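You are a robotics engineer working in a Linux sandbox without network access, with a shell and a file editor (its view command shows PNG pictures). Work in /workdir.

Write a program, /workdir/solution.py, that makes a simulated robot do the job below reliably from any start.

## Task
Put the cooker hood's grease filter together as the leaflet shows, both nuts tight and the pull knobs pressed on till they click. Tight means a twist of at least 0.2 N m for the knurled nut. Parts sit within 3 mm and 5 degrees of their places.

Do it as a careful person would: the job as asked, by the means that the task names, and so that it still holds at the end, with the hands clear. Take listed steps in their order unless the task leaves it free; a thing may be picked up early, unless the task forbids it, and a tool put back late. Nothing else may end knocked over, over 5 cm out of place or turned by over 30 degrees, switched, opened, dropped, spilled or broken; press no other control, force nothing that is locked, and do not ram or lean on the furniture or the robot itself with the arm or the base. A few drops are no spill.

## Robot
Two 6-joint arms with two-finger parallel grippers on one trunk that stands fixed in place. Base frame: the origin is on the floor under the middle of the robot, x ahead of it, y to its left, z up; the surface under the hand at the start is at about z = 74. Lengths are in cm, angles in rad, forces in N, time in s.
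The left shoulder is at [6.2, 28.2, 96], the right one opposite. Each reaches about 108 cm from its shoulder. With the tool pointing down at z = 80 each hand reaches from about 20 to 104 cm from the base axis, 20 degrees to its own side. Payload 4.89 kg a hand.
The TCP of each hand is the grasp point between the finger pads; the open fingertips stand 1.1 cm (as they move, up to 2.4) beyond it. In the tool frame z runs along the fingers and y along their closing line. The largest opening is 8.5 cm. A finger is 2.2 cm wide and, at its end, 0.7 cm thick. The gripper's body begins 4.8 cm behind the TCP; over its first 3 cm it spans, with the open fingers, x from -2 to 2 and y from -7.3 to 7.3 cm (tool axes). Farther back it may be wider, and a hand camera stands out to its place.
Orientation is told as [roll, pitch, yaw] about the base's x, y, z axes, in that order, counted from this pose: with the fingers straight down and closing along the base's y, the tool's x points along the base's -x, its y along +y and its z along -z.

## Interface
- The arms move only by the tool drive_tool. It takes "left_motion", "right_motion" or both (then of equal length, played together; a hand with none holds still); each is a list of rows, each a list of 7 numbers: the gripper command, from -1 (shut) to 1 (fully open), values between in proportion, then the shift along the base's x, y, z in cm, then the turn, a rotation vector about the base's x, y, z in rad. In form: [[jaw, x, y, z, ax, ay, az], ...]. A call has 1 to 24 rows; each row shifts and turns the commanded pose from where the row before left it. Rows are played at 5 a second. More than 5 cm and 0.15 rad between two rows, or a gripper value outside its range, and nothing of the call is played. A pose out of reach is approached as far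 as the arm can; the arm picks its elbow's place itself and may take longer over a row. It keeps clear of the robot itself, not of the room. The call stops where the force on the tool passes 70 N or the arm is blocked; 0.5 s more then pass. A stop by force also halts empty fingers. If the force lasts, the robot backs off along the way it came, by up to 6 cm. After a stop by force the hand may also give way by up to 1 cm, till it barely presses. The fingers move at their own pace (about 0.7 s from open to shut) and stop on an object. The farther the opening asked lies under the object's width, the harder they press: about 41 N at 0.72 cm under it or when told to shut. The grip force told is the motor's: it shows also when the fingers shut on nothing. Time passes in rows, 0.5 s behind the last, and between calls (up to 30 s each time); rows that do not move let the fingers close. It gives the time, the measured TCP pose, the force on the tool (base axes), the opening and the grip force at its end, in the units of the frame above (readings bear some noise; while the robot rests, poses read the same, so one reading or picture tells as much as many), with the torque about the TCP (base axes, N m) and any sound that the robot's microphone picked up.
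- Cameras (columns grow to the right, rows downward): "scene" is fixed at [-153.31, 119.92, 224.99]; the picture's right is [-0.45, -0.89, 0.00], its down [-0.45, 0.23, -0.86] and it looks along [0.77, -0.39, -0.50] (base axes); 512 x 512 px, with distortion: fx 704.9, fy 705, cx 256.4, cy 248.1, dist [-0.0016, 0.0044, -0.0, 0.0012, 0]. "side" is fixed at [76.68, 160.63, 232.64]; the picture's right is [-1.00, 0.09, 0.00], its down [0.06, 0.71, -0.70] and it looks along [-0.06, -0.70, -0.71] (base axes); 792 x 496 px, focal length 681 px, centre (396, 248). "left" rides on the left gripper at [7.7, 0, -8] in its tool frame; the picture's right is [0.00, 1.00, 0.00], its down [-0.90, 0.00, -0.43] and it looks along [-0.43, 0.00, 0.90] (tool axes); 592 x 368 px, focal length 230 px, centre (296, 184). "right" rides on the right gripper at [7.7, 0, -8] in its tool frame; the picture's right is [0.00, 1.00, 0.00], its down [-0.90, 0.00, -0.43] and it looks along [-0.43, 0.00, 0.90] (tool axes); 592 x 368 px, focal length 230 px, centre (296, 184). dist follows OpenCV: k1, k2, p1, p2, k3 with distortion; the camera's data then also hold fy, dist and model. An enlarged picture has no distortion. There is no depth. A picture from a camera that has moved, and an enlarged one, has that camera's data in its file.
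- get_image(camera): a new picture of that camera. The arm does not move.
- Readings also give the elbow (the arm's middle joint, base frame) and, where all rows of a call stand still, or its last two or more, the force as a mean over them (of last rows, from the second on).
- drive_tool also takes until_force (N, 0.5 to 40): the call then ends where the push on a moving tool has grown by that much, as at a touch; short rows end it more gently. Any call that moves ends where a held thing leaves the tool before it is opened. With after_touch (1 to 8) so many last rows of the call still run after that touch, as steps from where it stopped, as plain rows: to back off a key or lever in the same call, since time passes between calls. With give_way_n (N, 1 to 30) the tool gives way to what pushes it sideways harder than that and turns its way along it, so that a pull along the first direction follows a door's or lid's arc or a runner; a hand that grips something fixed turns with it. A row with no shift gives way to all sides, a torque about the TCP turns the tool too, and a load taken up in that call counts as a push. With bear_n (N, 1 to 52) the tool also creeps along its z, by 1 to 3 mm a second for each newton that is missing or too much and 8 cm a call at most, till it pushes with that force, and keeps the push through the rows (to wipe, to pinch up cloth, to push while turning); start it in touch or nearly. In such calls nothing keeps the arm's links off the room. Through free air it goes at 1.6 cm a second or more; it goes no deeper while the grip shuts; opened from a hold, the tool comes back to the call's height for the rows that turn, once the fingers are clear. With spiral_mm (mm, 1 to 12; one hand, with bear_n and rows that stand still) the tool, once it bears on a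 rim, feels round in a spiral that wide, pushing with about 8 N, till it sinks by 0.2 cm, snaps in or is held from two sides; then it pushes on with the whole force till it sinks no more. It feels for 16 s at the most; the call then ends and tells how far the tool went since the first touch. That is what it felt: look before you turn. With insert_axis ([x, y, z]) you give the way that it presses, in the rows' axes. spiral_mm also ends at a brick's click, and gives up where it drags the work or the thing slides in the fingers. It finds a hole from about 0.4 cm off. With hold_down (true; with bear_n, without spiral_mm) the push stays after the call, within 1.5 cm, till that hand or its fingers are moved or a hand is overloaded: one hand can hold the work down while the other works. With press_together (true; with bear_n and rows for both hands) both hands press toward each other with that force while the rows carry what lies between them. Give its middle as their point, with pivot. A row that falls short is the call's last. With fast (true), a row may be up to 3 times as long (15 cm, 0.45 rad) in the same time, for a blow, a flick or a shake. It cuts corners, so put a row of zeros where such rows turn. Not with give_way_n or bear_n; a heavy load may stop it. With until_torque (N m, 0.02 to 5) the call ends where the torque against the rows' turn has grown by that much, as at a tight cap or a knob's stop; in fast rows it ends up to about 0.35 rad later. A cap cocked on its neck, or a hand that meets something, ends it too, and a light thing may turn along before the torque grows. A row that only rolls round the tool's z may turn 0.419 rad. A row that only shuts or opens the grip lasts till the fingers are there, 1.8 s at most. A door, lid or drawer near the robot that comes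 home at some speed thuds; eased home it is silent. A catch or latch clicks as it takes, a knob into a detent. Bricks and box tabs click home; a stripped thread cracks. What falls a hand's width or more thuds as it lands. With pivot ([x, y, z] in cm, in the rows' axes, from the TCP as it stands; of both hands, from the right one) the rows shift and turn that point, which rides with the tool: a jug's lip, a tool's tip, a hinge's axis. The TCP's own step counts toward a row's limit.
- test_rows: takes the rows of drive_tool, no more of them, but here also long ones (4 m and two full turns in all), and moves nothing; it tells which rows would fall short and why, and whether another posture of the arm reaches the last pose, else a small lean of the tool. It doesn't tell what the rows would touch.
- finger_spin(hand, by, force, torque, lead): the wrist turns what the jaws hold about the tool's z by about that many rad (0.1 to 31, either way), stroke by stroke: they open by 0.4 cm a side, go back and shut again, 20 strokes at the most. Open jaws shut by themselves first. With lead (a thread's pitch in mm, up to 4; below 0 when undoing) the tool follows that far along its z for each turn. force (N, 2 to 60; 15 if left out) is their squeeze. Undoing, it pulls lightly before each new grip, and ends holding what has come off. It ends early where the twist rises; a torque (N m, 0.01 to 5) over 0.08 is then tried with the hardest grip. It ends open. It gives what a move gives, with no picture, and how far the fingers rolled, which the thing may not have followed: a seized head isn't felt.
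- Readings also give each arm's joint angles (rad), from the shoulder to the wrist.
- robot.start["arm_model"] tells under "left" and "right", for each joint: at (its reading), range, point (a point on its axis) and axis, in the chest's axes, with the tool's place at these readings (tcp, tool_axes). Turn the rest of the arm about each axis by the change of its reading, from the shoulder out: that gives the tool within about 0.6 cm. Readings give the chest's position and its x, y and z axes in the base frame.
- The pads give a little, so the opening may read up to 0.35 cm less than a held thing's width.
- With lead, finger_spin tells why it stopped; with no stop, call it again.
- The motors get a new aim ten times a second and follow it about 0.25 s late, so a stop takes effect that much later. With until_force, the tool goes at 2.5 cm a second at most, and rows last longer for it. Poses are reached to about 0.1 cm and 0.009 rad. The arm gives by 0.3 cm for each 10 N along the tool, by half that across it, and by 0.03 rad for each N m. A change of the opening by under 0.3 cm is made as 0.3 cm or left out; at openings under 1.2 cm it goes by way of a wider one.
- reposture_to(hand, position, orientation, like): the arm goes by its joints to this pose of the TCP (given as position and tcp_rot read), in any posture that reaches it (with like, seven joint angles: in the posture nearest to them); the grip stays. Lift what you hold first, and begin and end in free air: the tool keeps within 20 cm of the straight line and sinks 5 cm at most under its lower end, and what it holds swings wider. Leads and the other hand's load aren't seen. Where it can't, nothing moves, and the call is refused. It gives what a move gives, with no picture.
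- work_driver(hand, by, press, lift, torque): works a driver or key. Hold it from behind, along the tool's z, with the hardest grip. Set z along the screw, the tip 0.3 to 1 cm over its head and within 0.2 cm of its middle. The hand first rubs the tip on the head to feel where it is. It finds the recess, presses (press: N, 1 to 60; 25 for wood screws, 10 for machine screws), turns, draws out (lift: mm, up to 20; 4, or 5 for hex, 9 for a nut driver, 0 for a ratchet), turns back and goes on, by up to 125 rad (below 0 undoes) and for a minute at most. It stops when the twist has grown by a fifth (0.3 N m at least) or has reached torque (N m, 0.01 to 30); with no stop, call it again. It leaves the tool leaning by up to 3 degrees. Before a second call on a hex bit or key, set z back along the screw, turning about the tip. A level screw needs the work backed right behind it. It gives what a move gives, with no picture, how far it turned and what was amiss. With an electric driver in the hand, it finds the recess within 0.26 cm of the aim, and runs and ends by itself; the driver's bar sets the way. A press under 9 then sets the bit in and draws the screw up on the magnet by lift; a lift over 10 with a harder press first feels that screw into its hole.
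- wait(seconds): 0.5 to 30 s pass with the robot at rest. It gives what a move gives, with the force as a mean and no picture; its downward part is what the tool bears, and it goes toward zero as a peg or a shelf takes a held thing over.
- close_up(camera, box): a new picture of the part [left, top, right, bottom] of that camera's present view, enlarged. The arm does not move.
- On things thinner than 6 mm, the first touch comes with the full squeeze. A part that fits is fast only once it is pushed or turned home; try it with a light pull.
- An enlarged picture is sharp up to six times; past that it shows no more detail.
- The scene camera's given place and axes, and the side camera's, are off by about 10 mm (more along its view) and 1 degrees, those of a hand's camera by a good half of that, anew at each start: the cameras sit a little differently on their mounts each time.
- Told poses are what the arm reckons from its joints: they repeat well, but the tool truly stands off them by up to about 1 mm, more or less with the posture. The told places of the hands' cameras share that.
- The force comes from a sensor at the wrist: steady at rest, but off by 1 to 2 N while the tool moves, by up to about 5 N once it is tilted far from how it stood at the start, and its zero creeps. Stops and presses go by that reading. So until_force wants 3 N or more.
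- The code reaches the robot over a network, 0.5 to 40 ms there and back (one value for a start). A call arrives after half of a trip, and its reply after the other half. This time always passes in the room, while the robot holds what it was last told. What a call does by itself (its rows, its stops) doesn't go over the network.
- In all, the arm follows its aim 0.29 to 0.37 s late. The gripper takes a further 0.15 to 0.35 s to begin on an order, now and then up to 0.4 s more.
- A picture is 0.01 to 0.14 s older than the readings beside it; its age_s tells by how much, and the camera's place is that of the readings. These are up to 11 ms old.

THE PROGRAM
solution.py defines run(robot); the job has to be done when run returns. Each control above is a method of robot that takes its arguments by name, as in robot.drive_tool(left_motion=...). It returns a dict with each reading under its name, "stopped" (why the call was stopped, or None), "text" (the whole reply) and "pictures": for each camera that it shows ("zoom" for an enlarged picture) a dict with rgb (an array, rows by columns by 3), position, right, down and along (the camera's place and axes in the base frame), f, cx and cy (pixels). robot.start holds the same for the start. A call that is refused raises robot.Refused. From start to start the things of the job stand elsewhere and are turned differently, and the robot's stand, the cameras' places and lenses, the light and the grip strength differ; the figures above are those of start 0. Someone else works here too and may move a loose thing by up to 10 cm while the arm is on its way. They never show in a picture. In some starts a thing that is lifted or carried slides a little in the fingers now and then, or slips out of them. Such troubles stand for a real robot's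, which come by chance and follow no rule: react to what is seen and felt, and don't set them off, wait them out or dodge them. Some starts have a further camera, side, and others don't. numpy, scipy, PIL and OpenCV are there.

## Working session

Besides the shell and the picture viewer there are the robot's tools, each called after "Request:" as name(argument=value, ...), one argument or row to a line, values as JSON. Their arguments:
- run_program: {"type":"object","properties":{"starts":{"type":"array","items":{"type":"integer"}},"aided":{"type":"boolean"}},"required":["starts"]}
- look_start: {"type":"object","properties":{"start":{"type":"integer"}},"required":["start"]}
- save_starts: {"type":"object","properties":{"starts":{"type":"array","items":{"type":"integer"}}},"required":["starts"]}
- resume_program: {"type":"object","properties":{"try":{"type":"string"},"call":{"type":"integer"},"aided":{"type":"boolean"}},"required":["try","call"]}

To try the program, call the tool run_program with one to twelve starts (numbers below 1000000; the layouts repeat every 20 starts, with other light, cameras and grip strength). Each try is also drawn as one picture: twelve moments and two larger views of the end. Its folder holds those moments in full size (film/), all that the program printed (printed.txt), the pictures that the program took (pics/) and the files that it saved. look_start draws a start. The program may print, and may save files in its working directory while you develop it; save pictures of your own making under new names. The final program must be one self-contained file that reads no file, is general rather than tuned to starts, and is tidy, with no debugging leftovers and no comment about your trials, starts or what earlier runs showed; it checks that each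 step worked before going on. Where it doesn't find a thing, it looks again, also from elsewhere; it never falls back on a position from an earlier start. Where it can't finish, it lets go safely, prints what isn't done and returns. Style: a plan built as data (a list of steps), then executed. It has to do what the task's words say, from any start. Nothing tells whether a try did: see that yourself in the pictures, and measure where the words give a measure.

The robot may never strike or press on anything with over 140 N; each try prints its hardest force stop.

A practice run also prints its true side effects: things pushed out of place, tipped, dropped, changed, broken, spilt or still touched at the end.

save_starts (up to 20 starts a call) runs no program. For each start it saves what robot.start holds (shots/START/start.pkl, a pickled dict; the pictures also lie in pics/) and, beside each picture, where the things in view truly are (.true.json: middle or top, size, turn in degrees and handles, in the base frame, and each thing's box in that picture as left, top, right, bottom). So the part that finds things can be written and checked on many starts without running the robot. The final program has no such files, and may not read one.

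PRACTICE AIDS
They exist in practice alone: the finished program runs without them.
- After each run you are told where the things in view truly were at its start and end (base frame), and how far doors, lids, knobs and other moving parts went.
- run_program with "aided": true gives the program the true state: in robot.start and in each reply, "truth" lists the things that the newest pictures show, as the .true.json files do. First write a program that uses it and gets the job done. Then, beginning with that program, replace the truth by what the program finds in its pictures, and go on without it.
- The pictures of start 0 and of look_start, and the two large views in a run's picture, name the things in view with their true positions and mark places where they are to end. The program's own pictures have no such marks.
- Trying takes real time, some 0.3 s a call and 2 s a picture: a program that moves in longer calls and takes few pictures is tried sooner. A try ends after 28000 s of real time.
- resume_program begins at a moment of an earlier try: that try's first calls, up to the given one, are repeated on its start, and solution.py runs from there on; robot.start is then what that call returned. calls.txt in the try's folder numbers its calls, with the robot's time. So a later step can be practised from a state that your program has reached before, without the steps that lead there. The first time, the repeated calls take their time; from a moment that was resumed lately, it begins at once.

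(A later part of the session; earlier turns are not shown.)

```bash
cd /workdir; cat src/b_vision.py
```

```text
# ----------------------------------------------------------------------------------------- vision

CELL = 0.25                             # grid of the maps in which things are searched


def batches(array, size=400):
    return [array[first:first + size] for first in range(0, len(array), size)]


class View:
    """A hand camera's picture with the corrected camera pose and the hand that took it."""

    def __init__(self, picture, correction, hand, gap):
        self.told = np.eye(4)
        self.told[:3] = np.column_stack([picture[k] for k in ("right", "down", "along", "position")])
        self.rgb = np.asarray(picture["rgb"])
        self.size = np.array(self.rgb.shape[1::-1])
        self.f, self.centre = picture["f"], np.array([picture["cx"], picture["cy"]]) - 0.5
        self.hand, self.gap = hand, gap
        self.correct(correction)

    def correct(self, correction):
        """Apply the camera's mounting error."""
        self.camera = self.told @ correction
        for stale in ("open", "layers"):
            self.__dict__.pop(stale, None)

    def project(self, points):
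        """Pixels and depths of points in the base frame."""
        local = placed(inverse(self.camera), points)
        depth = np.maximum(local[:, 2], 0.5)
        return local[:, :2] / depth[:, None] * self.f + self.centre, depth

    def rays(self, rows, columns):
        """The directions in which pixels look, in the base frame."""
        local = np.stack([columns - self.centre[0], rows - self.centre[1], np.full(rows.shape, self.f)], -1)
        return local @ self.camera[:3, :3].T / norm(local, axis=-1, keepdims=True)

    def sample(self, image, pixels):
        pixels = pixels.astype(np.float32)
        return cv2.remap(image, pixels[..., 0], pixels[..., 1], cv2.INTER_LINEAR)

    @cached_property
    def open(self):
        """1 where the picture is not covered by the hand itself."""
        mask = np.ones(self.size[::-1], np.uint8)
        for corners in gripper_shape(round(self.gap, 1)).corners:
            if corners[:, 2].min() < 7.1:
                pixels = self.project(placed(self.hand, corners.clip(None, (9, 9, 8))))[0]
                cv2.fillConvexPoly(mask, cv2.convexHull(pixels.round().astype(np.int32)), 0)
        return cv2.erode(mask, np.ones((5, 5)), borderValue=0, borderType=cv2.BORDER_CONSTANT)

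    @cached_property
    def tones(self):
        """The smoothed picture, and in a fourth channel the size of its grain."""
        tones = cv2.GaussianBlur(self.rgb.astype(np.float32), (0, 0), 0.7)
        level = np.sqrt(cv2.blur(tones.mean(axis=2), (5, 5)) + 4)
        steps = norm(tones[:, 1:] - tones[:, :-1], axis=2) / level[:, 1:]
        return np.dstack([tones, level * max(np.median(steps[self.open[:, 1:] > 0]), 0.14)])

    @cached_property
    def layers(self):
        """For each pixel how grey (not wood) it is, how dark, and whether it counts."""
        smooth = cv2.GaussianBlur(self.rgb.astype(np.float32), (0, 0), 0.8)
        bright = smooth.sum(axis=2)
        red = (smooth[..., 0] - smooth[..., 2]) / (bright + 12)
        wood_red = np.percentile(red[self.open > 0], 85)
        grey = np.clip((0.62 * wood_red - red) / (0.33 * wood_red), 0, 1)
        wood = ((grey == 0) & (self.open > 0)).astype(np.float32)
        around = (cv2.blur(bright * wood, (61, 61)) + 1) / (cv2.blur(wood, (61, 61)) + 0.01)
        steep = self.rays(*np.indices(bright.shape))[..., 2] ** 2
        dark = np.clip(2.5 - 2 * bright / around / (0.15 + 1.1 * steep), 0, 1)
        return np.dstack([grey, dark, self.open]).astype(np.float32)

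    def from_above(self, xs, ys, height):
        """The layers as a map of the level plane at a height."""
        grid = np.stack(np.broadcast_arrays(xs[None, :], ys[:, None], height), axis=-1)
        pixels = self.project(grid.reshape(-1, 3))[0].reshape(len(ys), len(xs), 2)
        return self.sample(self.layers, pixels)


def unhidden(view, points, blockers):
    """The numbers of the points that none of the (shape, pose) hides from the camera."""
    seen = np.arange(len(points))
    for shape, at in blockers:
        local = inverse(at)
        seen = seen[~shape.hides(placed(local, points[seen]), placed(local, view.camera[:3, 3]))]
    return seen


def edge_evidence(view, shape, at, reach, blockers):
    """For the visible edge points: how the pose moves them, and the picture's edges beside them."""
    points = placed(at, shape.points)
    pixels, depth = view.project(points)
    along = view.project(placed(at, shape.points + 0.01 * shape.tangents))[0] - pixels
    scale, length = view.f / depth, norm(along, axis=1)
    seen = np.flatnonzero((view.sample(view.open, pixels[None])[0] > 0) & (length > 0.003 * scale))
    seen = seen[unhidden(view, points[seen], [(shape, at), *blockers])]
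    if len(seen) < 4:
        return None
    pixels, scale, along = pixels[seen], scale[seen], along[seen] / length[seen, None]
    across = along[:, ::-1] * (-1, 1)

    slant = -(across * (pixels - view.centre)).sum(axis=1) / view.f
    push = np.c_[across, slant] @ view.camera[:3, :3].T @ at[:3, :3]
    jacobian = np.c_[push, np.cross(shape.points[seen], push)]

    half = np.ceil(reach * scale.max()) + 3
    steps = np.arange(-half, half + 0.1, 0.5)
    line = pixels[:, None] + steps[None, :, None] * across[:, None]
    profile = sum(view.sample(view.tones, line + side * along[:, None]) for side in (-1.3, 0, 1.3)) / 3
    slope, grain = norm(profile[:, 2:, :3] - profile[:, :-2, :3], axis=2), 2 * profile[:, 2:-2, 3]
    before, middle, after = slope[:, :-2], slope[:, 1:-1], slope[:, 2:]
    peak = (middle >= before) & (middle > after) & (view.sample(view.open, line)[:, 2:-2] > 0)
    strength = peak * np.clip((middle - grain) / (middle + grain + 1e-6), 0, 1)
    offset = steps[2:-2] + 0.25 * (before - after) / np.minimum(before - 2 * middle + after, -1e-6)
    best = np.argsort(-strength, axis=1)[:, :7]
    strength, offset = (np.take_along_axis(a, best, axis=1) for a in (strength, offset))
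    return jacobian, offset / scale[:, None], strength, 1 / scale


class Evidence:
    """The pictures' edges beside a shape's visible edge points, and how its pose moves those points."""

    def __init__(self, views, shape, at, reach, blockers):
        found = [part for part in (edge_evidence(view, shape, at, reach, blockers) for view in views) if part]
        self.empty = not found
        if found:
            self.jacobian, self.offset, self.strength, self.pixel = map(np.concatenate, zip(*found))

    def search(self, spans, blur, count):
        """The shifts on a grid within the spans that lay most edge points on edges."""
        some = slice(None, None, 1 + len(self.pixel) // 700)
        jacobian, offset, strength = self.jacobian[some], self.offset[some], self.strength[some]
        blur = np.maximum(blur, 0.6 * self.pixel[some])
        moves = np.sqrt((jacobian ** 2).mean(axis=0)) + 1e-6
        steps = np.where(spans > 0, np.clip(np.ceil(2 * spans * moves / blur.min()), 1, 9), 0)
        grid = np.stack(np.meshgrid(*(np.arange(-n, n + 1) * span / max(n, 1)
                                      for span, n in zip(spans, steps)), indexing="ij"), axis=-1)
        limit = (np.abs(jacobian) @ spans).max() + 1e-3
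        table = np.linspace(-limit, limit, 121)
        match = (strength[:, None] * np.exp(-0.5 * ((table[None, :, None] - offset[:, None])
                                                    / blur[:, None, None]) ** 2)).max(axis=2)
        first = np.arange(len(match)) * 121 + 60.5
        score = np.concatenate([
            match.take((shifts @ jacobian.T * (60 / limit) + first).astype(int)).sum(axis=1)
            for shifts in batches(grid.reshape(-1, 6))]).reshape(grid.shape[:-1])
        cross = ndimage.generate_binary_structure(6, 1)
        peaks = score == ndimage.maximum_filter(score, footprint=cross, mode="nearest")
        return list(grid[peaks][np.argsort(-score[peaks])[:count]])

    def refine(self, shift, blurs, freedom, gone):
        """The nearest best shift, and how well each edge point then lies on an edge."""
        free, shift = freedom > 0, np.array(shift, float)
        prior = 1 / freedom[free] ** 2
        for blur in blurs:
            blur = np.maximum(blur, 0.6 * self.pixel)
            miss = self.offset - (self.jacobian @ shift)[:, None]
            weight = self.strength * np.exp(-0.5 * (miss / blur[:, None]) ** 2)
            miss, weight = miss[np.arange(len(miss)), weight.argmax(axis=1)], weight.max(axis=1)
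            weighted = self.jacobian[:, free].T * weight / (2 * blur) ** 2
            shift[free] += np.linalg.solve(weighted @ self.jacobian[:, free] + np.diag(prior),
                                           weighted @ miss - prior * (gone + shift)[free])
        return shift, weight


def fit(views, shape, start, spans, slack=(0,) * 6, blockers=()):
    """Lay a shape's edges on the pictures' edges.

    Spans give how far x, y, z, roll, pitch and yaw (in the shape's axes) are searched, slack how far
    they may merely give way. Returns the pose and its support: the share of the evidence that
    agrees with it, in the searched direction where that is least.
    """
    spans = np.array(spans, float)
    freedom, widest = np.maximum(spans, slack), max(spans[:3].max(), 0.2)
    rough = Evidence(views, shape, start, 2 * widest + 0.15, blockers)
    if rough.empty:
        return start, 0.0
    blurs = np.geomspace(max(widest / 10, 0.04), 0.03, 6)
    guesses = [rough.refine(shift, blurs, freedom, 0)
               for shift in [np.zeros(6)] + rough.search(spans, widest / 8, 16)]
    guesses.sort(key=lambda guess: -guess[1].mean())
    results, tried = [(0.0, start, 0.0)], []
    for shift, weight in guesses:
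        if len(tried) == 4 or weight.mean() < 0.8 * guesses[0][1].mean():
            break
        if any(np.abs(rough.jacobian @ (shift - other)).max() < 0.1 for other in tried):
            continue
        tried.append(shift)
        at = start @ pose(*shift)
        close = Evidence(views, shape, at, 0.15 + widest / 8, blockers)
        if not close.empty:
            shift, weight = close.refine(np.zeros(6), blurs, freedom, shift)
            say = close.jacobian[:, spans > 0] ** 2
            results.append((weight.mean(), at @ pose(*shift), (weight @ say / (say.sum(axis=0) + 1.0)).min()))
    return max(results, key=lambda result: result[0])[1:]


def lying_spans(kind, reach):
    """Search spans for a thing that lies flat."""
    return reach, reach, 0, 0, 0, 0 if kind.round else 1.2 * reach / max(kind.length, kind.width)


@lru_cache(maxsize=None)
def zones(kind):
    """Points at the height of a thing's top: on it, and just off each of its four sides."""
    reach = max(kind.length, kind.width) / 2 + 1.2
    x, y = np.mgrid[-reach:reach:CELL, -reach:reach:CELL].reshape(2, -1) + CELL / 2
    ends, sides = np.abs(x) - kind.length / 2, np.abs(y) - kind.width / 2
    out = np.hypot(x, y) - kind.width / 2 if kind.round else np.maximum(ends, sides)
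    near, at_end = (out > 0.45) & (out < 1.2), ends > sides
    chosen = [(out < -0.3) & (out > -2.0), near & ~at_end & (y > 0), near & ~at_end & (y < 0),
              near & at_end & (x < 0)] + ([] if kind is LEAFLET else [near & at_end & (x > 0)])
    return [np.c_[x, y, np.full(len(x), kind.face)][zone] for zone in chosen]


def likeness(layers, kind):
    """How much pixels look like the top of that kind of thing, and like any thing at all."""
    grey, dark, known = np.moveaxis(layers, -1, 0)
    alike = grey if kind in (FRAME, LEAFLET) else grey * (dark if kind.black else 1 - 0.7 * dark)
    return known * alike + (1 - known) * 0.2, known * grey + (1 - known) * 0.4


def resemblance(view, kind, at):
    """Near 1 where the picture shows such a thing with bare table around it."""
    top, *around = (likeness(view.sample(view.layers, view.project(placed(at, zone))[0][None]), kind)
                    for zone in zones(kind))
    covered = [grey.mean() for _, grey in around]
    return top[0].mean() - 0.7 * max(covered) - 0.4 * np.mean(covered)


def candidates(view, kind, table):
    """Rough poses at which the picture looks as if a thing of that kind lay on the table."""
    xs, ys = (np.arange(-42, 42, CELL) + at for at in view.camera[:2, 3])
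    alike, grey = likeness(view.from_above(xs, ys, table + kind.face), kind)
    yaws = [0.0] if kind.round else np.arange(-np.pi / 2, np.pi / 2, 1.2 / max(kind.length, kind.width))
    half = int(np.hypot(kind.length, kind.width) / 2 / CELL) + 8
    scores = []
    for yaw in yaws:
        stencils = np.zeros((2, 2 * half + 1, 2 * half + 1), np.float32)
        for number, zone in enumerate(zones(kind)):
            i, j = (np.rint(placed(pose(yaw=yaw), zone)[:, :2] / CELL).astype(int) + half).T
            np.add.at(stencils[min(number, 1)], (j, i), (0.3 if number else 1.0) / len(zone))
        scores.append(cv2.filter2D(alike, -1, stencils[0]) - cv2.filter2D(grey, -1, stencils[1]))
    turn, score = np.argmax(scores, axis=0), np.max(scores, axis=0)
    peaks = np.argwhere((score > 0.35) & (score == cv2.dilate(score, np.ones((11, 11)))))
    found = [pose(xs[i], ys[j], table, yaw=yaws[turn[j, i]]) for j, i in peaks]
    return [at for at in found if resemblance(view, kind, at) > 0.3]


def covers(kind, at, points, margin=0.0):
    """Whether points lie over a thing's footprint; the leaflet's reaches to the table's back."""
    x, y, _ = placed(inverse(at), points).T
    along = -x if kind is LEAFLET else np.abs(x)
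    return (along < kind.length / 2 + margin) & (np.abs(y) < kind.width / 2 + margin)


def find(views, kind, table, known=()):
    """The things of a kind that lie on the table apart from the known ones, the surest first."""
    sightings = []
    for view in views:
        for rough in candidates(view, kind, table):
            if not any(covers(other, at, rough[:3, 3], 0.3) for other, at in known):
                slack = (0, 0, 0.6, 0.01, 0.01, 0) if kind is FRAME else (0,) * 6
                at, support = fit([view], kind.shape, rough, lying_spans(kind, 0.7), slack)
                x, y, _, _, _, yaw = numbers(at)
                if support > 0.25:
                    sightings.append((resemblance(view, kind, at) + support, pose(x, y, table, yaw=yaw)))
    found = []
    for score, at in sorted(sightings, key=lambda sighting: -sighting[0]):
        if score > 0.9 and not any(covers(kind, other, at[:3, 3], 0.6) for other in found):
            found.append(at)
    return found


class TableTop:
    """The table's outline, from where the views show wood."""

    def __init__(self, views, height):
        xs, ys = np.arange(10.0, 150.0), np.arange(-110.0, 110.0)
        maps = np.array([view.from_above(xs, ys, height) for view in views])
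        looks, grey = maps[..., 2].sum(axis=0), (maps[..., 2] * maps[..., 0]).sum(axis=0)
        j, i = np.nonzero(ndimage.binary_opening(grey < 0.3 * looks - 0.1, np.ones((8, 8))))
        if not len(i):
            raise Trouble("the table is not in sight")
        hull = ConvexHull(np.c_[xs[i], ys[j]])
        self.height, self.sides, self.low, self.high = height, hull.equations, hull.min_bound, hull.max_bound

    def inside(self, points):
        """How far inside the outline points lie."""
        return -(points[..., :2] @ self.sides[:, :2].T + self.sides[:, 2]).max(axis=-1)


def calibrate(views, frame):
    """A camera's mounting error and the frame's pose, from views of the frame from several sides.

    Also returns how far the worst view disagrees.
    """
    corners = np.array([(x, y, 1.5) for x in (-8, 8) for y in (-14, 14)])
    guess = values = np.r_[np.zeros(6), numbers(frame)[[0, 1, 2, 5]]]
    trust = np.array([0.1, 0.1, 0.1, 3, 3, 3, 0, 0, 0.1, 0])
    seen = {}

    def misses(values):
        true = placed(pose(*values[6:9], yaw=values[9]), corners)
        return np.array([placed(view.told @ pose(*values[:6]) @ at, corners) - true
                         for view, at in seen.items()])

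    for reach in (2.2, 0.8, 0.3):
        for view in views:
            view.correct(pose(*values[:6]))
            at, support = fit([view], FRAME.shape, pose(*values[6:9], yaw=values[9]),
                              (reach, reach, reach, 0, 0, reach / 30), (0, 0, 0, 0.02, 0.02, 0))
            if support > 0.25:
                seen[view] = inverse(view.camera) @ at
                values = least_squares(lambda v: np.r_[misses(v).ravel(), trust * (v - guess)],
                                       values, loss="soft_l1", f_scale=0.1).x
    worst = norm(misses(values), axis=2).max() if len(seen) == len(views) else np.inf
    return pose(*values[:6]), pose(*values[6:9], yaw=values[9]), worst


# ------------------------------------------------------------------------- parts that lie anyhow

DIRECTIONS = 12
NEAR = 6.0                              # how far from a place a part is looked for


def direction(vectors):
    """The number of the direction in which pixel vectors run, as a real number."""
    return np.arctan2(vectors[..., 1], vectors[..., 0]) * DIRECTIONS / np.pi


def new_edges(view, known, top):
    """For each direction and pixel, how far it is to an edge on the table that no known thing explains."""
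    dx, dy = (cv2.Sobel(view.tones[..., :3], -1, *order) / view.tones[..., 3:] for order in ((1, 0), (0, 1)))
    edges = cv2.Canny(*((10 * d).astype(np.int16) for d in (dx, dy)), 130, 260, L2gradient=True)
    edges *= view.open * (cv2.dilate(view.layers[..., 0], np.ones((5, 5))) > 0.4)
    eye, rays = view.camera[:3, 3], view.rays(*np.nonzero(edges))
    spots = eye + rays * (top.height - eye[2]) / np.minimum(rays[:, 2:], -0.01)
    edges[edges > 0] = top.inside(spots) > 1.0
    runs = direction(np.dstack([(dy * dy - dx * dx).sum(axis=2), -2 * (dx * dy).sum(axis=2)])) / 2
    strokes = []
    for shape, at in known:
        if shape is LEAFLET.shape:
            corners = view.project(placed(at, shape.corners[0] * 1.02))[0]
            cv2.fillConvexPoly(edges, cv2.convexHull(corners.round().astype(np.int32)), 0)
        points = placed(at, shape.points)
        seen = unhidden(view, points, known)
        (start, _), (end, depth) = (view.project(placed(at, shape.points + side * shape.pieces)[seen])
                                    for side in (-0.8, 0.8))
        strokes.append(np.c_[start, end, direction(end - start), 3 + 0.25 * view.f / depth])
    strokes = np.vstack(strokes)
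    maps = []
    for number in range(DIRECTIONS):
        def near(others, within):
            return np.abs((others - number + DIRECTIONS / 2) % DIRECTIONS - DIRECTIONS / 2) < within

        fresh = edges * near(runs, 0.9)
        for x0, y0, x1, y1, _, width in strokes[near(strokes[:, 4], 1.8)].round().astype(int):
            cv2.line(fresh, (x0, y0), (x1, y1), 0, width)
        maps.append(cv2.distanceTransform((fresh == 0).astype(np.uint8), cv2.DIST_L2, 3).clip(0, 254))
    return np.where(view.open > 0, np.round(maps), 255).astype(np.uint8)


class Stray:
    """Scores poses of a part by how well its edges account for the new edges in some views."""

    def __init__(self, views, kind, known, top):
        self.views, self.kind, self.known, self.top = views, kind, known, top
        self.maps = [new_edges(view, known, top) for view in views]
        self.random = np.random.default_rng(int(views[0].rgb.sum()))
        some = slice(None, None, 1 + len(kind.shape.points) // 90)
        self.points = (kind.shape.points[some] - kind.middle).astype(np.float32)
        self.tangents = kind.shape.tangents[some].astype(np.float32)
        eyes = kind.middle + 7.0 * (np.indices((9, 9, 9)).reshape(3, -1).T - 4)
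        self.shown = ~np.array([kind.shape.hides(kind.shape.points[some], eye) for eye in eyes])

    def score(self, places, turns, blur):
        total = np.zeros(len(places))
        for view, distances in zip(self.views, self.maps):
            axes = (turns.as_matrix().transpose(0, 2, 1) @ view.camera[:3, :3]).astype(np.float32)
            middle = placed(inverse(view.camera), places).astype(np.float32)[:, None]
            points, tangents = self.points @ axes + middle, self.tangents @ axes
            eye = -(middle @ axes.transpose(0, 2, 1) / norm(middle, axis=2, keepdims=True))[:, 0]
            depth = np.maximum(points[..., 2], 1.0)
            rays = points[..., :2] / depth[..., None]
            x, y = (np.clip(rays[..., i] * view.f + view.centre[i] + 0.5, 0, view.size[i] - 1).astype(int)
                    for i in (0, 1))
            run = np.rint(direction(tangents[..., :2] - rays * tangents[..., 2:])).astype(int)
            miss = distances[run % DIRECTIONS, y, x]
            match = np.exp(-0.5 * miss.astype(np.float32) ** 2 / (1 + (blur * view.f / depth) ** 2))
            shown = self.shown[np.rint(4 * eye + 4).astype(int) @ (81, 9, 1)] & (miss < 255)
            total += ((match - 0.2) * shown).sum(axis=1)
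        return total / len(self.points)

    def scores(self, places, turns, blur):
        return np.concatenate([self.score(*batch, blur) for batch in zip(batches(places), batches(turns))])

    def climb(self, places, turns, blur, keep):
        """Go on with the best of many guesses in ever finer steps; returns the last few (score, pose)."""
        reach = max(self.kind.length / 2, 1.4) / 1.4
        order = np.argsort(-self.scores(places, turns, blur))
        for blur, count in zip(np.geomspace(blur, 0.04, 32), np.geomspace(keep, 6, 32).astype(int)):
            copies = np.repeat(order[:count], 16)
            size = blur * np.array([reach, 1, 1, 0.8, 1 / reach, 1 / reach])
            steps = self.random.normal(0, size, (len(copies), 6)) * self.random.integers(0, 2, (len(copies), 6))
            steps[::16] = 0
            places = places[copies] + turns[copies].apply(steps[:, :3])
            turns = turns[copies] * Rotation.from_rotvec(steps[:, 3:])
            scores = self.scores(places, turns, blur)
            order = scores.reshape(count, 16).argmax(axis=1) + 16 * np.arange(count)
            order = order[np.argsort(-scores[order])]
        return [(scores[i], pose(*places[i], *turns[i].as_euler("xyz")) @ pose(*-self.kind.middle))
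                for i in order[:3]]

    def search(self, low, high, count):
        """Poses of the part at distinct places on the table between two corners, the likeliest first."""
        places = self.random.uniform((*low, self.top.height + 0.7), (*high, self.top.height + 4.2), (count, 3))
        found, distinct = [], []
        for roll in (0, np.pi / 2, np.pi):
            angles = self.random.uniform((roll - 0.5, 0), (roll + 0.5, 2 * np.pi), (count, 2))
            found += self.climb(places, Rotation.from_euler("xz", angles), 0.6, 400)
        for score, at in sorted(found, key=lambda one: -one[0]):
            if score > 0 and self.top.inside(at[:3, 3]) > 0 and all(distance(at, one) > 3 for one in distinct):
                distinct.append(at)
        return distinct

    def guesses(self, rough):
        """(score, support, pose) of the best fits about a rough pose, with each face up."""
        kind, count = self.kind, 1500
        places = self.random.normal(placed(rough, kind.middle), 0.25, (count, 3))
        for roll in np.arange(4) * np.pi / 2:
            angles = self.random.uniform((0, roll - 0.8), (2 * np.pi * kind.round, roll + 0.8), (count, 2))
            turns = Rotation.from_matrix(rough[:3, :3]) * Rotation.from_euler("ZX", angles)
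            for _, start in self.climb(places, turns, 0.2, 80)[:2]:
                at, support = fit(self.views, kind.shape, start, (0.15, 0.15, 0.15, 0, 0, 0),
                                  (0, 0, 0, 0.1, 0.1, 0.1), self.known)
                score = self.score(placed(at, [kind.middle]), Rotation.from_matrix([at[:3, :3]]), 0.04)[0]
                yield score / len(self.views), support, at

    def pinpoint(self, place):
        """The part's pose near a place, or None if the views do not show it there."""
        guesses = [guess for rough in self.search(place[:2] - NEAR, place[:2] + NEAR, 20000)[:2]
                   for guess in self.guesses(rough)]
        good = [(score * support, at) for score, support, at in guesses if score > 0.05 and support > 0.25]
        return max(good, key=lambda guess: guess[0])[1] if good else None
```

```bash
cd /workdir; cat src/c_arms.py
```

```text
# ------------------------------------------------------------------------------------------ hands

class Hand:
    """One arm with its gripper and camera."""

    def __init__(self, robot, name):
        self.robot, self.name, self.reading = robot, name, robot.start
        self.side = 1 if name == "left" else -1
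        self.shoulder = np.array(robot.start["arm_model"][name]["point"][0][:2])
        self.jaw, self.aim = 1.0, self.pose     # what the arm was last told
        self.correction = np.eye(4)     # of the camera's told pose
        self.calibrated = False
        self.table = TABLE              # the table's height as this arm reckons it
        self.holding = None             # the kind of thing in the fingers
        self.grip = None                # its pose in the hand's axes
        self.heard = ""                 # the sounds since it was picked up
        self.parted = {}                # kind: where the last such part left the fingers

    def read(self, what):
        return self.reading[f"{self.name}_{what}"]

    @property
    def pose(self):
        return pose(*self.read("position"), *self.read("tcp_rot"))

    @property
    def gap(self):
        return float(np.clip(self.read("finger_gap"), 0, 8.5))

    def rows(self, targets, stride, turn):
        """Rows that lead through the targets; the wrist turns the way that stays within its range."""
        here, joints = numbers(self.aim), self.read("joint angles")
        here[5] += 2 * np.pi * round((self.side * (joints[6] - joints[0]) - here[5]) / (2 * np.pi))
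        path = [pose(*here)]
        for there in map(numbers, targets):
            change = there - here
            count = int(max(norm(change[:3]) / stride, np.abs(change[3:]).sum() / turn)) + 1
            path += [pose(*(here + change * (i + 1) / count)) for i in range(count)]
            here = there
        return [[self.jaw, *(b[:3, 3] - a[:3, 3]).tolist(),
                 *Rotation.from_matrix(b[:3, :3] @ a[:3, :3].T).as_rotvec().tolist()]
                for a, b in zip(path, path[1:])]

    def still(self, count):
        return [[self.jaw, 0, 0, 0, 0, 0, 0]] * count

    def call(self, control, **arguments):
        """Use a control that moves the hand by itself."""
        self.reading = getattr(self.robot, control)(**arguments)
        self.aim = self.pose
        self.heard += str(self.reading.get("heard") or "")
        if self.holding and (self.gap < 0.5 or "left the tool" in str(self.reading["stopped"])):
            raise Trouble(f"the {self.part_with().name} slipped out of the fingers")

    def part_with(self):
        """Note where the held part leaves the fingers; returns its kind."""
        kind, self.holding = self.holding, None
        self.parted[kind] = placed(self.pose @ self.grip, kind.middle)
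        return kind

    def play(self, rows, **options):
        """Play rows; returns why they were stopped, if they were."""
        for first in range(0, len(rows), 24):
            aim, batch = self.aim.copy(), rows[first:first + 24]
            for row in batch:
                aim[:3, 3] += row[1:4]
                aim[:3, :3] = Rotation.from_rotvec(row[4:]).as_matrix() @ aim[:3, :3]
            self.call("drive_tool", **{f"{self.name}_motion": batch}, **options)
            if self.reading["stopped"]:
                return self.reading["stopped"]
            miss = numbers(inverse(aim) @ self.pose)
            if norm(miss[:3]) < 0.3 and norm(miss[3:]) < 0.03:
                self.aim = aim @ pose(*(miss * (0.2 if len(batch) > 2 else 0)))
        return None

    def reaches(self, *targets):
        """Whether the arm can go through these poses, with a little reach to spare."""
        outward = [(at[:2, 3] - self.shoulder) / norm(at[:2, 3] - self.shoulder) for at in targets]
        rows = self.rows([pose(*out) @ at for out, at in zip(outward, targets)], 100.0, 2.0)
        return "short" not in self.robot.test_rows(**{f"{self.name}_motion": rows})["text"]

    def move(self, *targets, stride=4.0):
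        """Go through the poses in free air."""
        for path in (targets, targets[-1:]):
            stopped = self.play(self.rows(path, stride, 0.13) + self.still(1))
            if stopped:
                raise Trouble(f"the {self.name} hand was {stopped}")
            if norm(self.pose[:3, 3] - targets[-1][:3, 3]) < 0.4:
                return
        raise OutOfReach(f"the {self.name} hand does not reach so far")

    def settle(self, target):
        """The arm goes in steps of a millimetre: find the one nearest to a pose along the hand's x."""
        self.move(target, stride=1.5)
        tried, aim = [], self.aim
        for nudge in ((0.04, 0.04), (-0.04, -0.04), (-0.04, 0.04), (0.04, -0.04), None):
            tried.append((abs(numbers(inverse(target) @ self.pose)[0]), self.aim))
            if tried[-1][0] < 0.03:
                return
            self.move(aim @ pose(*nudge) if nudge else min(tried, key=lambda one: one[0])[1])

    def feel(self, target, stride=0.2, force=4.0):
        """Go towards a pose till the hand meets something; returns whether it did."""
        return bool(self.play(self.rows([target], stride, 0.03), until_force=force))

    def open_to(self, gap):
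        self.jaw = float(np.clip(gap / 4.25 - 1, -1, 1))
        self.play(self.still(5))

    def look(self):
        picture = self.robot.get_image(camera=self.name)["pictures"][self.name]
        return View(picture, self.correction, self.pose, self.gap)

    def look_closely(self, points):
        """The whole picture, and an enlarged one of the part of it that shows the points."""
        wide = self.look()
        pixels = wide.project(points)[0].clip(0, wide.size)
        low, high = pixels.min(axis=0), pixels.max(axis=0)
        half = wide.size / 2 * np.clip(((high - low + 16) / wide.size).max(), 1 / 5, 1 / 1.2)
        middle = np.clip((low + high) / 2, half, wide.size - half)
        corners = [int(value) for value in (*(middle - half), *(middle + half))]
        picture = self.robot.close_up(camera=self.name, box=corners)["pictures"]["zoom"]
        return [wide, View(picture, self.correction, self.pose, self.gap)]


# ------------------------------------------------------------------------------------------ grips

LEANS = np.array([pose(roll=roll, pitch=pitch) for roll in np.arange(-0.9, 0.91, 0.1)
                  for pitch in np.arange(-1.3, 1.31, 0.1)])
HEIGHTS = (0.3, 0.7, 1.0, 1.3, 1.6)     # of the pads' middle over a part's middle


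def hand_bodies(at, gap):
    return [(gripper_shape(round(gap, 1)), at), (CAMERA_CASE, at)]


def room(bodies, obstacles):
    """The least clearance between two lists of (shape, pose)."""
    least = np.inf
    for (one, here), (other, there) in itertools.product(bodies, obstacles):
        between = inverse(here) @ there
        if norm(between[:3, 3]) < one.radius + other.radius:
            least = min(least, one.clearance(placed(between, other.points)),
                        other.clearance(placed(inverse(between), one.extent)))
    return least


def lowest(shape, at):
    """The height of a shape's lowest point, for one pose or many."""
    return (at[..., 2, :3] @ shape.extent.T).min(axis=-1) + at[..., 2, 3]


def hand_lowest(at, gap):
    """How low a hand reaches; the wrist's joints count as lower by the height of the parts they pass."""
    wrist = at[..., 2, 3] + 24 * np.cos(tilt(at)) - 10 * np.sin(tilt(at)) - 11.5
    return np.min([wrist] + [lowest(*body) for body in hand_bodies(at, gap)], axis=0)


def plain_grip(kind, shift):
    """Where an upright part sits in an upright hand that holds it that far from its middle."""
    return pose(x=shift, z=-fingertip(kind.width) - kind.pinch)


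def awkwardness(kind, part):
    """How far a part is from lying flat; a long one should rather roll over than fall from one end."""
    return tilt(part) + 0.07 * (kind.length - kind.width) * np.abs(part[..., 2, 0])


def stance(kind, grip, width):
    """The most upright pose in which a hand with this grip can stand the part on the floor z = 0."""
    leans = np.concatenate([LEANS, [pose(0, 0, 0, *numbers(inverse(grip))[3:5])]])
    parts = leans @ grip
    clear = hand_lowest(leans, width + 1.0) > lowest(kind.shape, parts) + 0.05
    part = parts[np.argmin(np.where(clear, awkwardness(kind, parts) + 0.1 * tilt(leans) * (tilt(parts) > 0.01), 9))]
    return pose(*-placed(part, kind.middle)[:2], -lowest(kind.shape, part)) @ part


def closing_lines(kind, part):
    """(direction in the part's axes, width, half the height of the faces) for ways to pinch a part."""
    if kind.round:
        turns = np.arctan2(part[2, 0], -part[2, 1]) + np.arange(12) * np.pi / 6
        return [((np.cos(turn), np.sin(turn), 0), kind.width, 0.55 * abs(part[2, 2])) for turn in turns]
    return ([((0, side, 0), kind.width, kind.thickness / 2) for side in (-1, 1)]
            + [((0, 0, side), kind.thickness, kind.width / 2) for side in (-1, 1)])


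def leaning_grips(kind, part, tries):
    """(grip, width) for a part that lies anyhow; first those with which it can be set most upright.

    The more tries went before, the more the order is shuffled.
    """
    span, random, grips = min(kind.length / 2 - 1.5, 7.0), np.random.default_rng(tries), []
    shifts = [(0, aside) for aside in (-0.55, 0, 0.55)] if kind.round else [(span * i / 2, 0) for i in range(-2, 3)]
    for line, width, half in closing_lines(kind, part):
        across = part[:3, :3] @ line
        roll, yaw = np.arcsin(np.clip(across[2], -1, 1)), np.arctan2(-across[0], across[1])
        if abs(roll) > 0.8 or abs(yaw) > 2.5:
            continue
        heights = [height for height in HEIGHTS if height < half + 0.85]
        for (along, aside), height, pitch in itertools.product(shifts, heights, np.arange(-4, 5) / 5):
            middle = pose(*placed(part, kind.middle + (along, 0, 0)), roll, 0, yaw)
            pads = middle @ pose(aside, 0, height, pitch=pitch)
            grip = inverse(pads @ pose(z=fingertip(width) - 1.1)) @ part
            askew = max(awkwardness(kind, stance(kind, grip, width)), 0.1)
            cost = 3 * askew + tilt(pads) + height / 2 + abs(along) / 20 + abs(aside) + abs(yaw) / 5
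            grips.append((cost + random.normal(0, 0.1 * max(tries - 1, 0)), grip, width))
    return [(grip, width) for _, grip, width in sorted(grips, key=lambda grip: grip[0])]
```

```bash
cd /workdir; sed -n 1,300p src/d_job.py
```

```text
# ------------------------------------------------------------------------------------------- plan

@dataclass(frozen=True, eq=False)
class Step:
    name: str
    kind: Kind
    seat: np.ndarray                    # the part's final pose in the frame's axes
    gate: float                         # height over the table at which it first meets its guides
    finish: str = "lay_in"              # the Job method that makes it fast and checks it
    shift: float = 0.0                  # grip that far from its middle, to keep clear of the studs


def make_plan():
    """The leaflet's steps in their order."""
    plan = [Step(f"trough at {y:+d}", TROUGH, pose(y=y, z=0.4), 2.3, shift=3.2 * (abs(y) == 10))
            for y in (10, 6, 2, -2, -6, -10)]
    plan += [Step(f"baffle at {y:+d}", BAFFLE, pose(y=y, z=1.1), 2.3) for y in (-8, -4, 0, 4, 8)]
    plan += [Step("clamp bar", BAR, pose(z=2.5, yaw=np.pi / 2), STUD_TOP)]
    plan += [Step(f"nut at {y:+.1f}", NUT, pose(y=y, z=3.5), STUD_TOP, "screw_tight")
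             for y in (-STUD_Y, STUD_Y)]
    plan += [Step(f"knob at {y:+.0f}", KNOB, pose(y=y, z=3.5), 2.5 + PIN_TOP, "press_home")
             for y in (-PIN_X, PIN_X)]
    return plan


# -------------------------------------------------------------------------------------------- job

LOOKOUT = 32.0                          # height over the table for surveys; clears the leaflet
LOOKOUTS = [[(48, 30), (66, 30), (82, 30)], [(42, 8), (62, 8), (78, 12), (72, 55), (46, 55)]]
VIEWPOINTS = [(-1.2, 0.45), (-1.2, 0.85), (0.0, 0.85), (0.0, 0.45), (0.0, 0.15), (1.0, 0.5),
              (0.5, 0.85), (0.0, 1.1), (-0.6, 1.0), (-0.6, 0.65)]       # yaw and lean; six are used
CARRY = 6.5                             # height of a carried part over the table; clears the studs
TIGHT = 0.35                            # N m
ATTEMPTS = 6


class Job:
    def __init__(self, robot, plan):
        self.robot, self.plan = robot, plan
        self.hands = [Hand(robot, "left"), Hand(robot, "right")]
        self.top = self.frame = self.leaflet = None
        self.loose = []                 # (kind, pose) of the parts that are still to go in
        self.done = []
        self.tries = 0                  # at putting parts right since the last step was done

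    # ---- what is where

    @property
    def table(self):
        return np.mean([hand.table for hand in self.hands])

    def assembled(self):
        return [(FRAME.shape, self.frame)] + [(s.kind.shape, self.frame @ s.seat) for s in self.done]

    def obstacles(self, but=None):
        return ([(LEAFLET.shape, self.leaflet)] + self.assembled()
                + [(kind.shape, at) for kind, at in self.loose if at is not but])

    def missing(self):
        """The kinds of the parts whose places are not known, the longest first."""
        wanted = [step.kind for step in self.plan if step not in self.done]
        for kind, _ in self.loose:
            wanted.remove(kind)
        return sorted(wanted, key=lambda kind: -kind.length)

    def forget(self, part):
        self.loose = [(kind, at) for kind, at in self.loose if at is not part]

    def nearest_hands(self, *poses):
        return sorted(self.hands, key=lambda hand: max(norm(at[:2, 3] - hand.shoulder) for at in poses))

    def lies_ready(self, kind, at):
        """Whether a part lies the right way up on the bare table."""
        return (tilt(at) < 0.1 and abs(at[2, 3] - self.frame[2, 3]) < 0.4
                and not covers(FRAME, self.frame, placed(at, kind.shape.points)).any())

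    def sits_in(self, step, at):
        """Whether a part lies on the step's seat or, if it is a round one, is threaded over it."""
        x, y, z, roll, pitch, yaw = numbers(inverse(self.frame @ step.seat) @ at)
        if step.kind.round:
            return np.hypot(x, y) < 0.3 and np.hypot(roll, pitch) < 0.25 and z < step.gate - 3.7
        ends = step.kind.length / 2 * np.abs([pitch, np.sin(yaw)])
        return max(abs(x), abs(y) + ends[1], abs(z) + ends[0], 2.5 * abs(roll)) < 0.3

    # ---- looking

    def lookouts(self):
        """Pictures of the table from above; each further batch adds some from other places."""
        views = []
        for stations in LOOKOUTS:
            for hand in self.hands:
                self.use(hand)
                self.rise(hand, LOOKOUT)
                for x, y in stations:
                    station = pose(x, hand.side * y, hand.table + LOOKOUT)
                    if hand.reaches(station):
                        hand.move(station)
                        views.append((hand, hand.look()))
            yield views

    def survey(self):
        """Find the frame, the leaflet and the parts as they are laid out."""
        for taken in self.lookouts():
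            views = [view for _, view in taken]
            self.frame = next(iter(find(views, FRAME, self.table)), None)
            if self.frame is None:
                continue
            for hand in self.hands:
                if not hand.calibrated:
                    self.calibrate(hand)
            for hand, view in taken:
                view.correct(hand.correction)
            self.leaflet = next(iter(find(views, LEAFLET, self.table, [(FRAME, self.frame)])), None)
            if self.leaflet is None:
                continue
            self.loose = []
            for kind in dict.fromkeys(self.missing()):
                found = find(views, kind, self.table, [(FRAME, self.frame), (LEAFLET, self.leaflet)] + self.loose)
                self.loose += [(kind, at) for at in found[:self.missing().count(kind)]]
            if not self.missing():
                break
        if self.frame is None or self.leaflet is None:
            raise Trouble("the frame or the leaflet is not in sight")
        self.seek(views)

    def look_around(self, hand, centre, half_length, half_width):
        """Enlarged pictures of a place from several sides."""
        self.use(hand)
        self.rise(hand, 20)
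        hand.open_to(8.5)
        mount = inverse(hand.pose) @ hand.look().told
        slant = np.arcsin(mount[0, 2])
        rim = centre + [(x * half_length, y * half_width, 0) for x in (-1, 1) for y in (-1, 1)]
        views = []
        for yaw, lean in VIEWPOINTS:
            if len(views) == 6:
                break
            target = pose(*centre, pitch=slant - lean, yaw=hand.side * yaw)
            target = target @ pose(*(-mount[:3, 3] - 27 * mount[:3, 2])) @ pose(x=1.0)
            clear = self.leaflet is None or room(hand_bodies(target, 8.5), self.obstacles()[:1]) > 2.5
            if clear and hand.reaches(target):
                with suppress(OutOfReach):
                    self.travel(hand, target) if self.leaflet is not None else hand.move(target)
                    views.append(hand.look_closely(rim)[1])
        return views

    def calibrate(self, hand):
        """Learn from views of the frame how the hand's camera truly sits."""
        views = self.look_around(hand, self.frame[:3, 3], 11.0, 16.5)
        correction, frame, worst = calibrate(views, self.frame)
        if len(views) < 3 or worst > 0.3:
            raise Trouble(f"the {hand.name} camera's views of the frame do not agree")
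        hand.correction, hand.table, hand.calibrated = correction, frame[2, 3], True
        self.frame = frame

    def locate_frame(self, hand, views, blockers):
        """Refresh the frame's pose from a hand's pictures; returns whether they show it there."""
        x, y, _, _, _, yaw = numbers(self.frame)
        frame, support = fit(views, FRAME.shape, pose(x, y, hand.table, yaw=yaw),
                             lying_spans(FRAME, 0.5), (0, 0, 0.05, 0, 0, 0),
                             blockers + self.assembled()[1:])
        if support > 0.25:
            self.frame = frame
        return support > 0.25

    def examine(self, kind, place):
        """Look closely for a part that lies anyhow near a place; returns whether it is there."""
        centre, size = pose(*place[:2], self.table + 1.5), min(kind.length / 2 + NEAR, 14)
        hand = self.nearest_hands(centre)[0]
        views = self.look_around(hand, centre[:3, 3], size, size)
        if len(views) < 2:
            return False
        if distance(centre, self.frame) < 15:
            self.locate_frame(hand, views, [])
        at = Stray(views, kind, self.obstacles(), self.top).pinpoint(place)
        if at is not None:
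            self.loose.append((kind, at))
        return at is not None

    def suspects(self, kind, views):
        """Where a part may be: where it left a hand, where the views seem to show it, or in the frame."""
        yield from [hand.parted.pop(kind) for hand in self.hands if kind in hand.parted]
        for at in Stray(views, kind, self.obstacles(), self.top).search(self.top.low, self.top.high, 80000)[:3]:
            yield placed(at, kind.middle)
        yield from placed(self.frame, [(0, y, 0) for y in (-10, 0, 10)])

    def seek(self, views):
        """Search for the parts whose places are not known."""
        self.top = TableTop(views, self.table)
        for kind in self.missing():
            any(self.examine(kind, place) for place in self.suspects(kind, views))

    def take_stock(self):
        """After a mishap: free the hands, see what is still where it was, and seek the rest."""
        self.let_go()
        *_, taken = self.lookouts()
        views = [view for _, view in taken]
        if not self.locate_frame(self.hands[0], views, []):
            frames = find(views, FRAME, self.table)
            if not frames:
                raise Trouble("the frame is not in sight")
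            self.frame = frames[0]
        sightings = [(kind, *fit(views, kind.shape, at, lying_spans(kind, 0.4)))
                     for kind, at in self.loose if self.lies_ready(kind, at)]
        self.loose = [(kind, at) for kind, at, support in sightings if support > 0.3]
        self.seek(views)

    # ---- getting about

    def rise(self, hand, height):
        """Lift a hand to a height over the table; once over the parts, draw the arm in a little."""
        here = hand.pose
        lift = hand.table + height - here[2, 3]
        if lift > 0.3:
            straight = np.clip(hand.table + 10 - here[2, 3], 0, lift)
            inward = (hand.shoulder - here[:2, 3]) * 0.005 * (lift - straight)
            hand.move(raised(here, straight), pose(*inward, lift) @ here, stride=2.5)

    def park(self, hand):
        rest = pose(44, hand.side * 48, hand.table + LOOKOUT)
        if distance(hand.pose, rest) > 1:
            self.rise(hand, LOOKOUT)
            hand.move(rest)

    def use(self, hand):
        for other in self.hands:
            if other is not hand:
                self.park(other)

    def travel(self, hand, target):
        """Go to a pose over the parts, round the leaflet if it is in the way."""
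        def bodies(at):
            load = [(hand.holding.shape, at @ hand.grip)] if hand.holding else []
            return hand_bodies(at, hand.gap) + load

        def between(*path):
            stops = [numbers(at) for at in path]
            return [pose(*(a + share * (b - a))) for a, b in zip(stops, stops[1:])
                    for share in np.linspace(0, 1, 12)]

        leaflet, *things = self.obstacles()
        floor = max(placed(at, shape.extent)[:, 2].max() for shape, at in things) + CARRY - STUD_TOP
        height = floor + max(at[2, 3] - lowest(*body) for at in between(hand.pose, target) for body in bodies(at))
        start, end = (raised(at, max(height - at[2, 3], 0)) for at in (hand.pose, target))
        for detour in (0, 5, 10, 16, 24):
            away = pose(*(-detour * self.leaflet[:3, 0]))
            path = [start, away @ start, away @ end, end]
            rooms = [room(bodies(at), [leaflet]) for at in between(*path)]
            if min(rooms) > min(2.0, rooms[0] - 0.3, rooms[-1] - 0.3):
                hand.move(*path, target, stride=3.5)
                return
        raise OutOfReach("the leaflet is in the way")

    # ---- taking a part

    def opening(self, hand, part, grasp, width):
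        """How far the fingers may open at a grasp; None where they have no room."""
        for opening in (width + 1.6, width + 0.9, width + 0.45):
            if hand_lowest(grasp, opening) > hand.table + 0.1:
                clearance = room(hand_bodies(grasp, opening), self.obstacles(but=part))
                if clearance > min(0.3, (opening - width) / 4):
                    return opening
        return None

    def close_on(self, hand, kind, part, grip, width):
        hand.open_to(0)
        if not width - 0.45 < hand.gap < width + 0.2:
            raise Trouble(f"the fingers did not close on the {kind.name}")
        hand.holding, hand.grip, hand.heard = kind, grip, ""
        self.forget(part)

    def pick(self, hand, kind, part, grasp, grip, opening):
        """Take an upright part from above, looking at it again on the way down."""
        around = [(x, y, kind.top) for x in (-1, 1) for y in (-1, 1)] * np.array(
            [min(kind.length, 16) / 2 + 1, kind.width / 2 + 1, 1])

        def sight(views, reach):
            seen, support = fit(views, kind.shape, at, lying_spans(kind, reach))
            if support < 0.25:
                raise Trouble(f"the {kind.name} is not where it was")
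            return seen

        at = grasp @ grip
        hand.open_to(opening)
        self.travel(hand, raised(grasp, 6.0))
        at = sight([hand.look()], 1.0)
        hand.move(raised(at @ inverse(grip), 4.0))
        if hand.feel(at @ inverse(grip), stride=0.4):
            raise Trouble(f"the fingers met something on the way to the {kind.name}")
        at = sight(hand.look_closely(placed(at, around)), 0.4)
        hand.move(at @ inverse(grip))
        self.close_on(hand, kind, part, grip, kind.width)
        x, _, z, *_ = numbers(inverse(hand.pose) @ at)
        hand.grip = pose(x, 0, z)

    def fetch(self, step, parts):
        """Take one of the parts with a hand that can also put it in; returns that hand, if any can."""
        kind, grip = step.kind, plain_grip(step.kind, step.shift)
```

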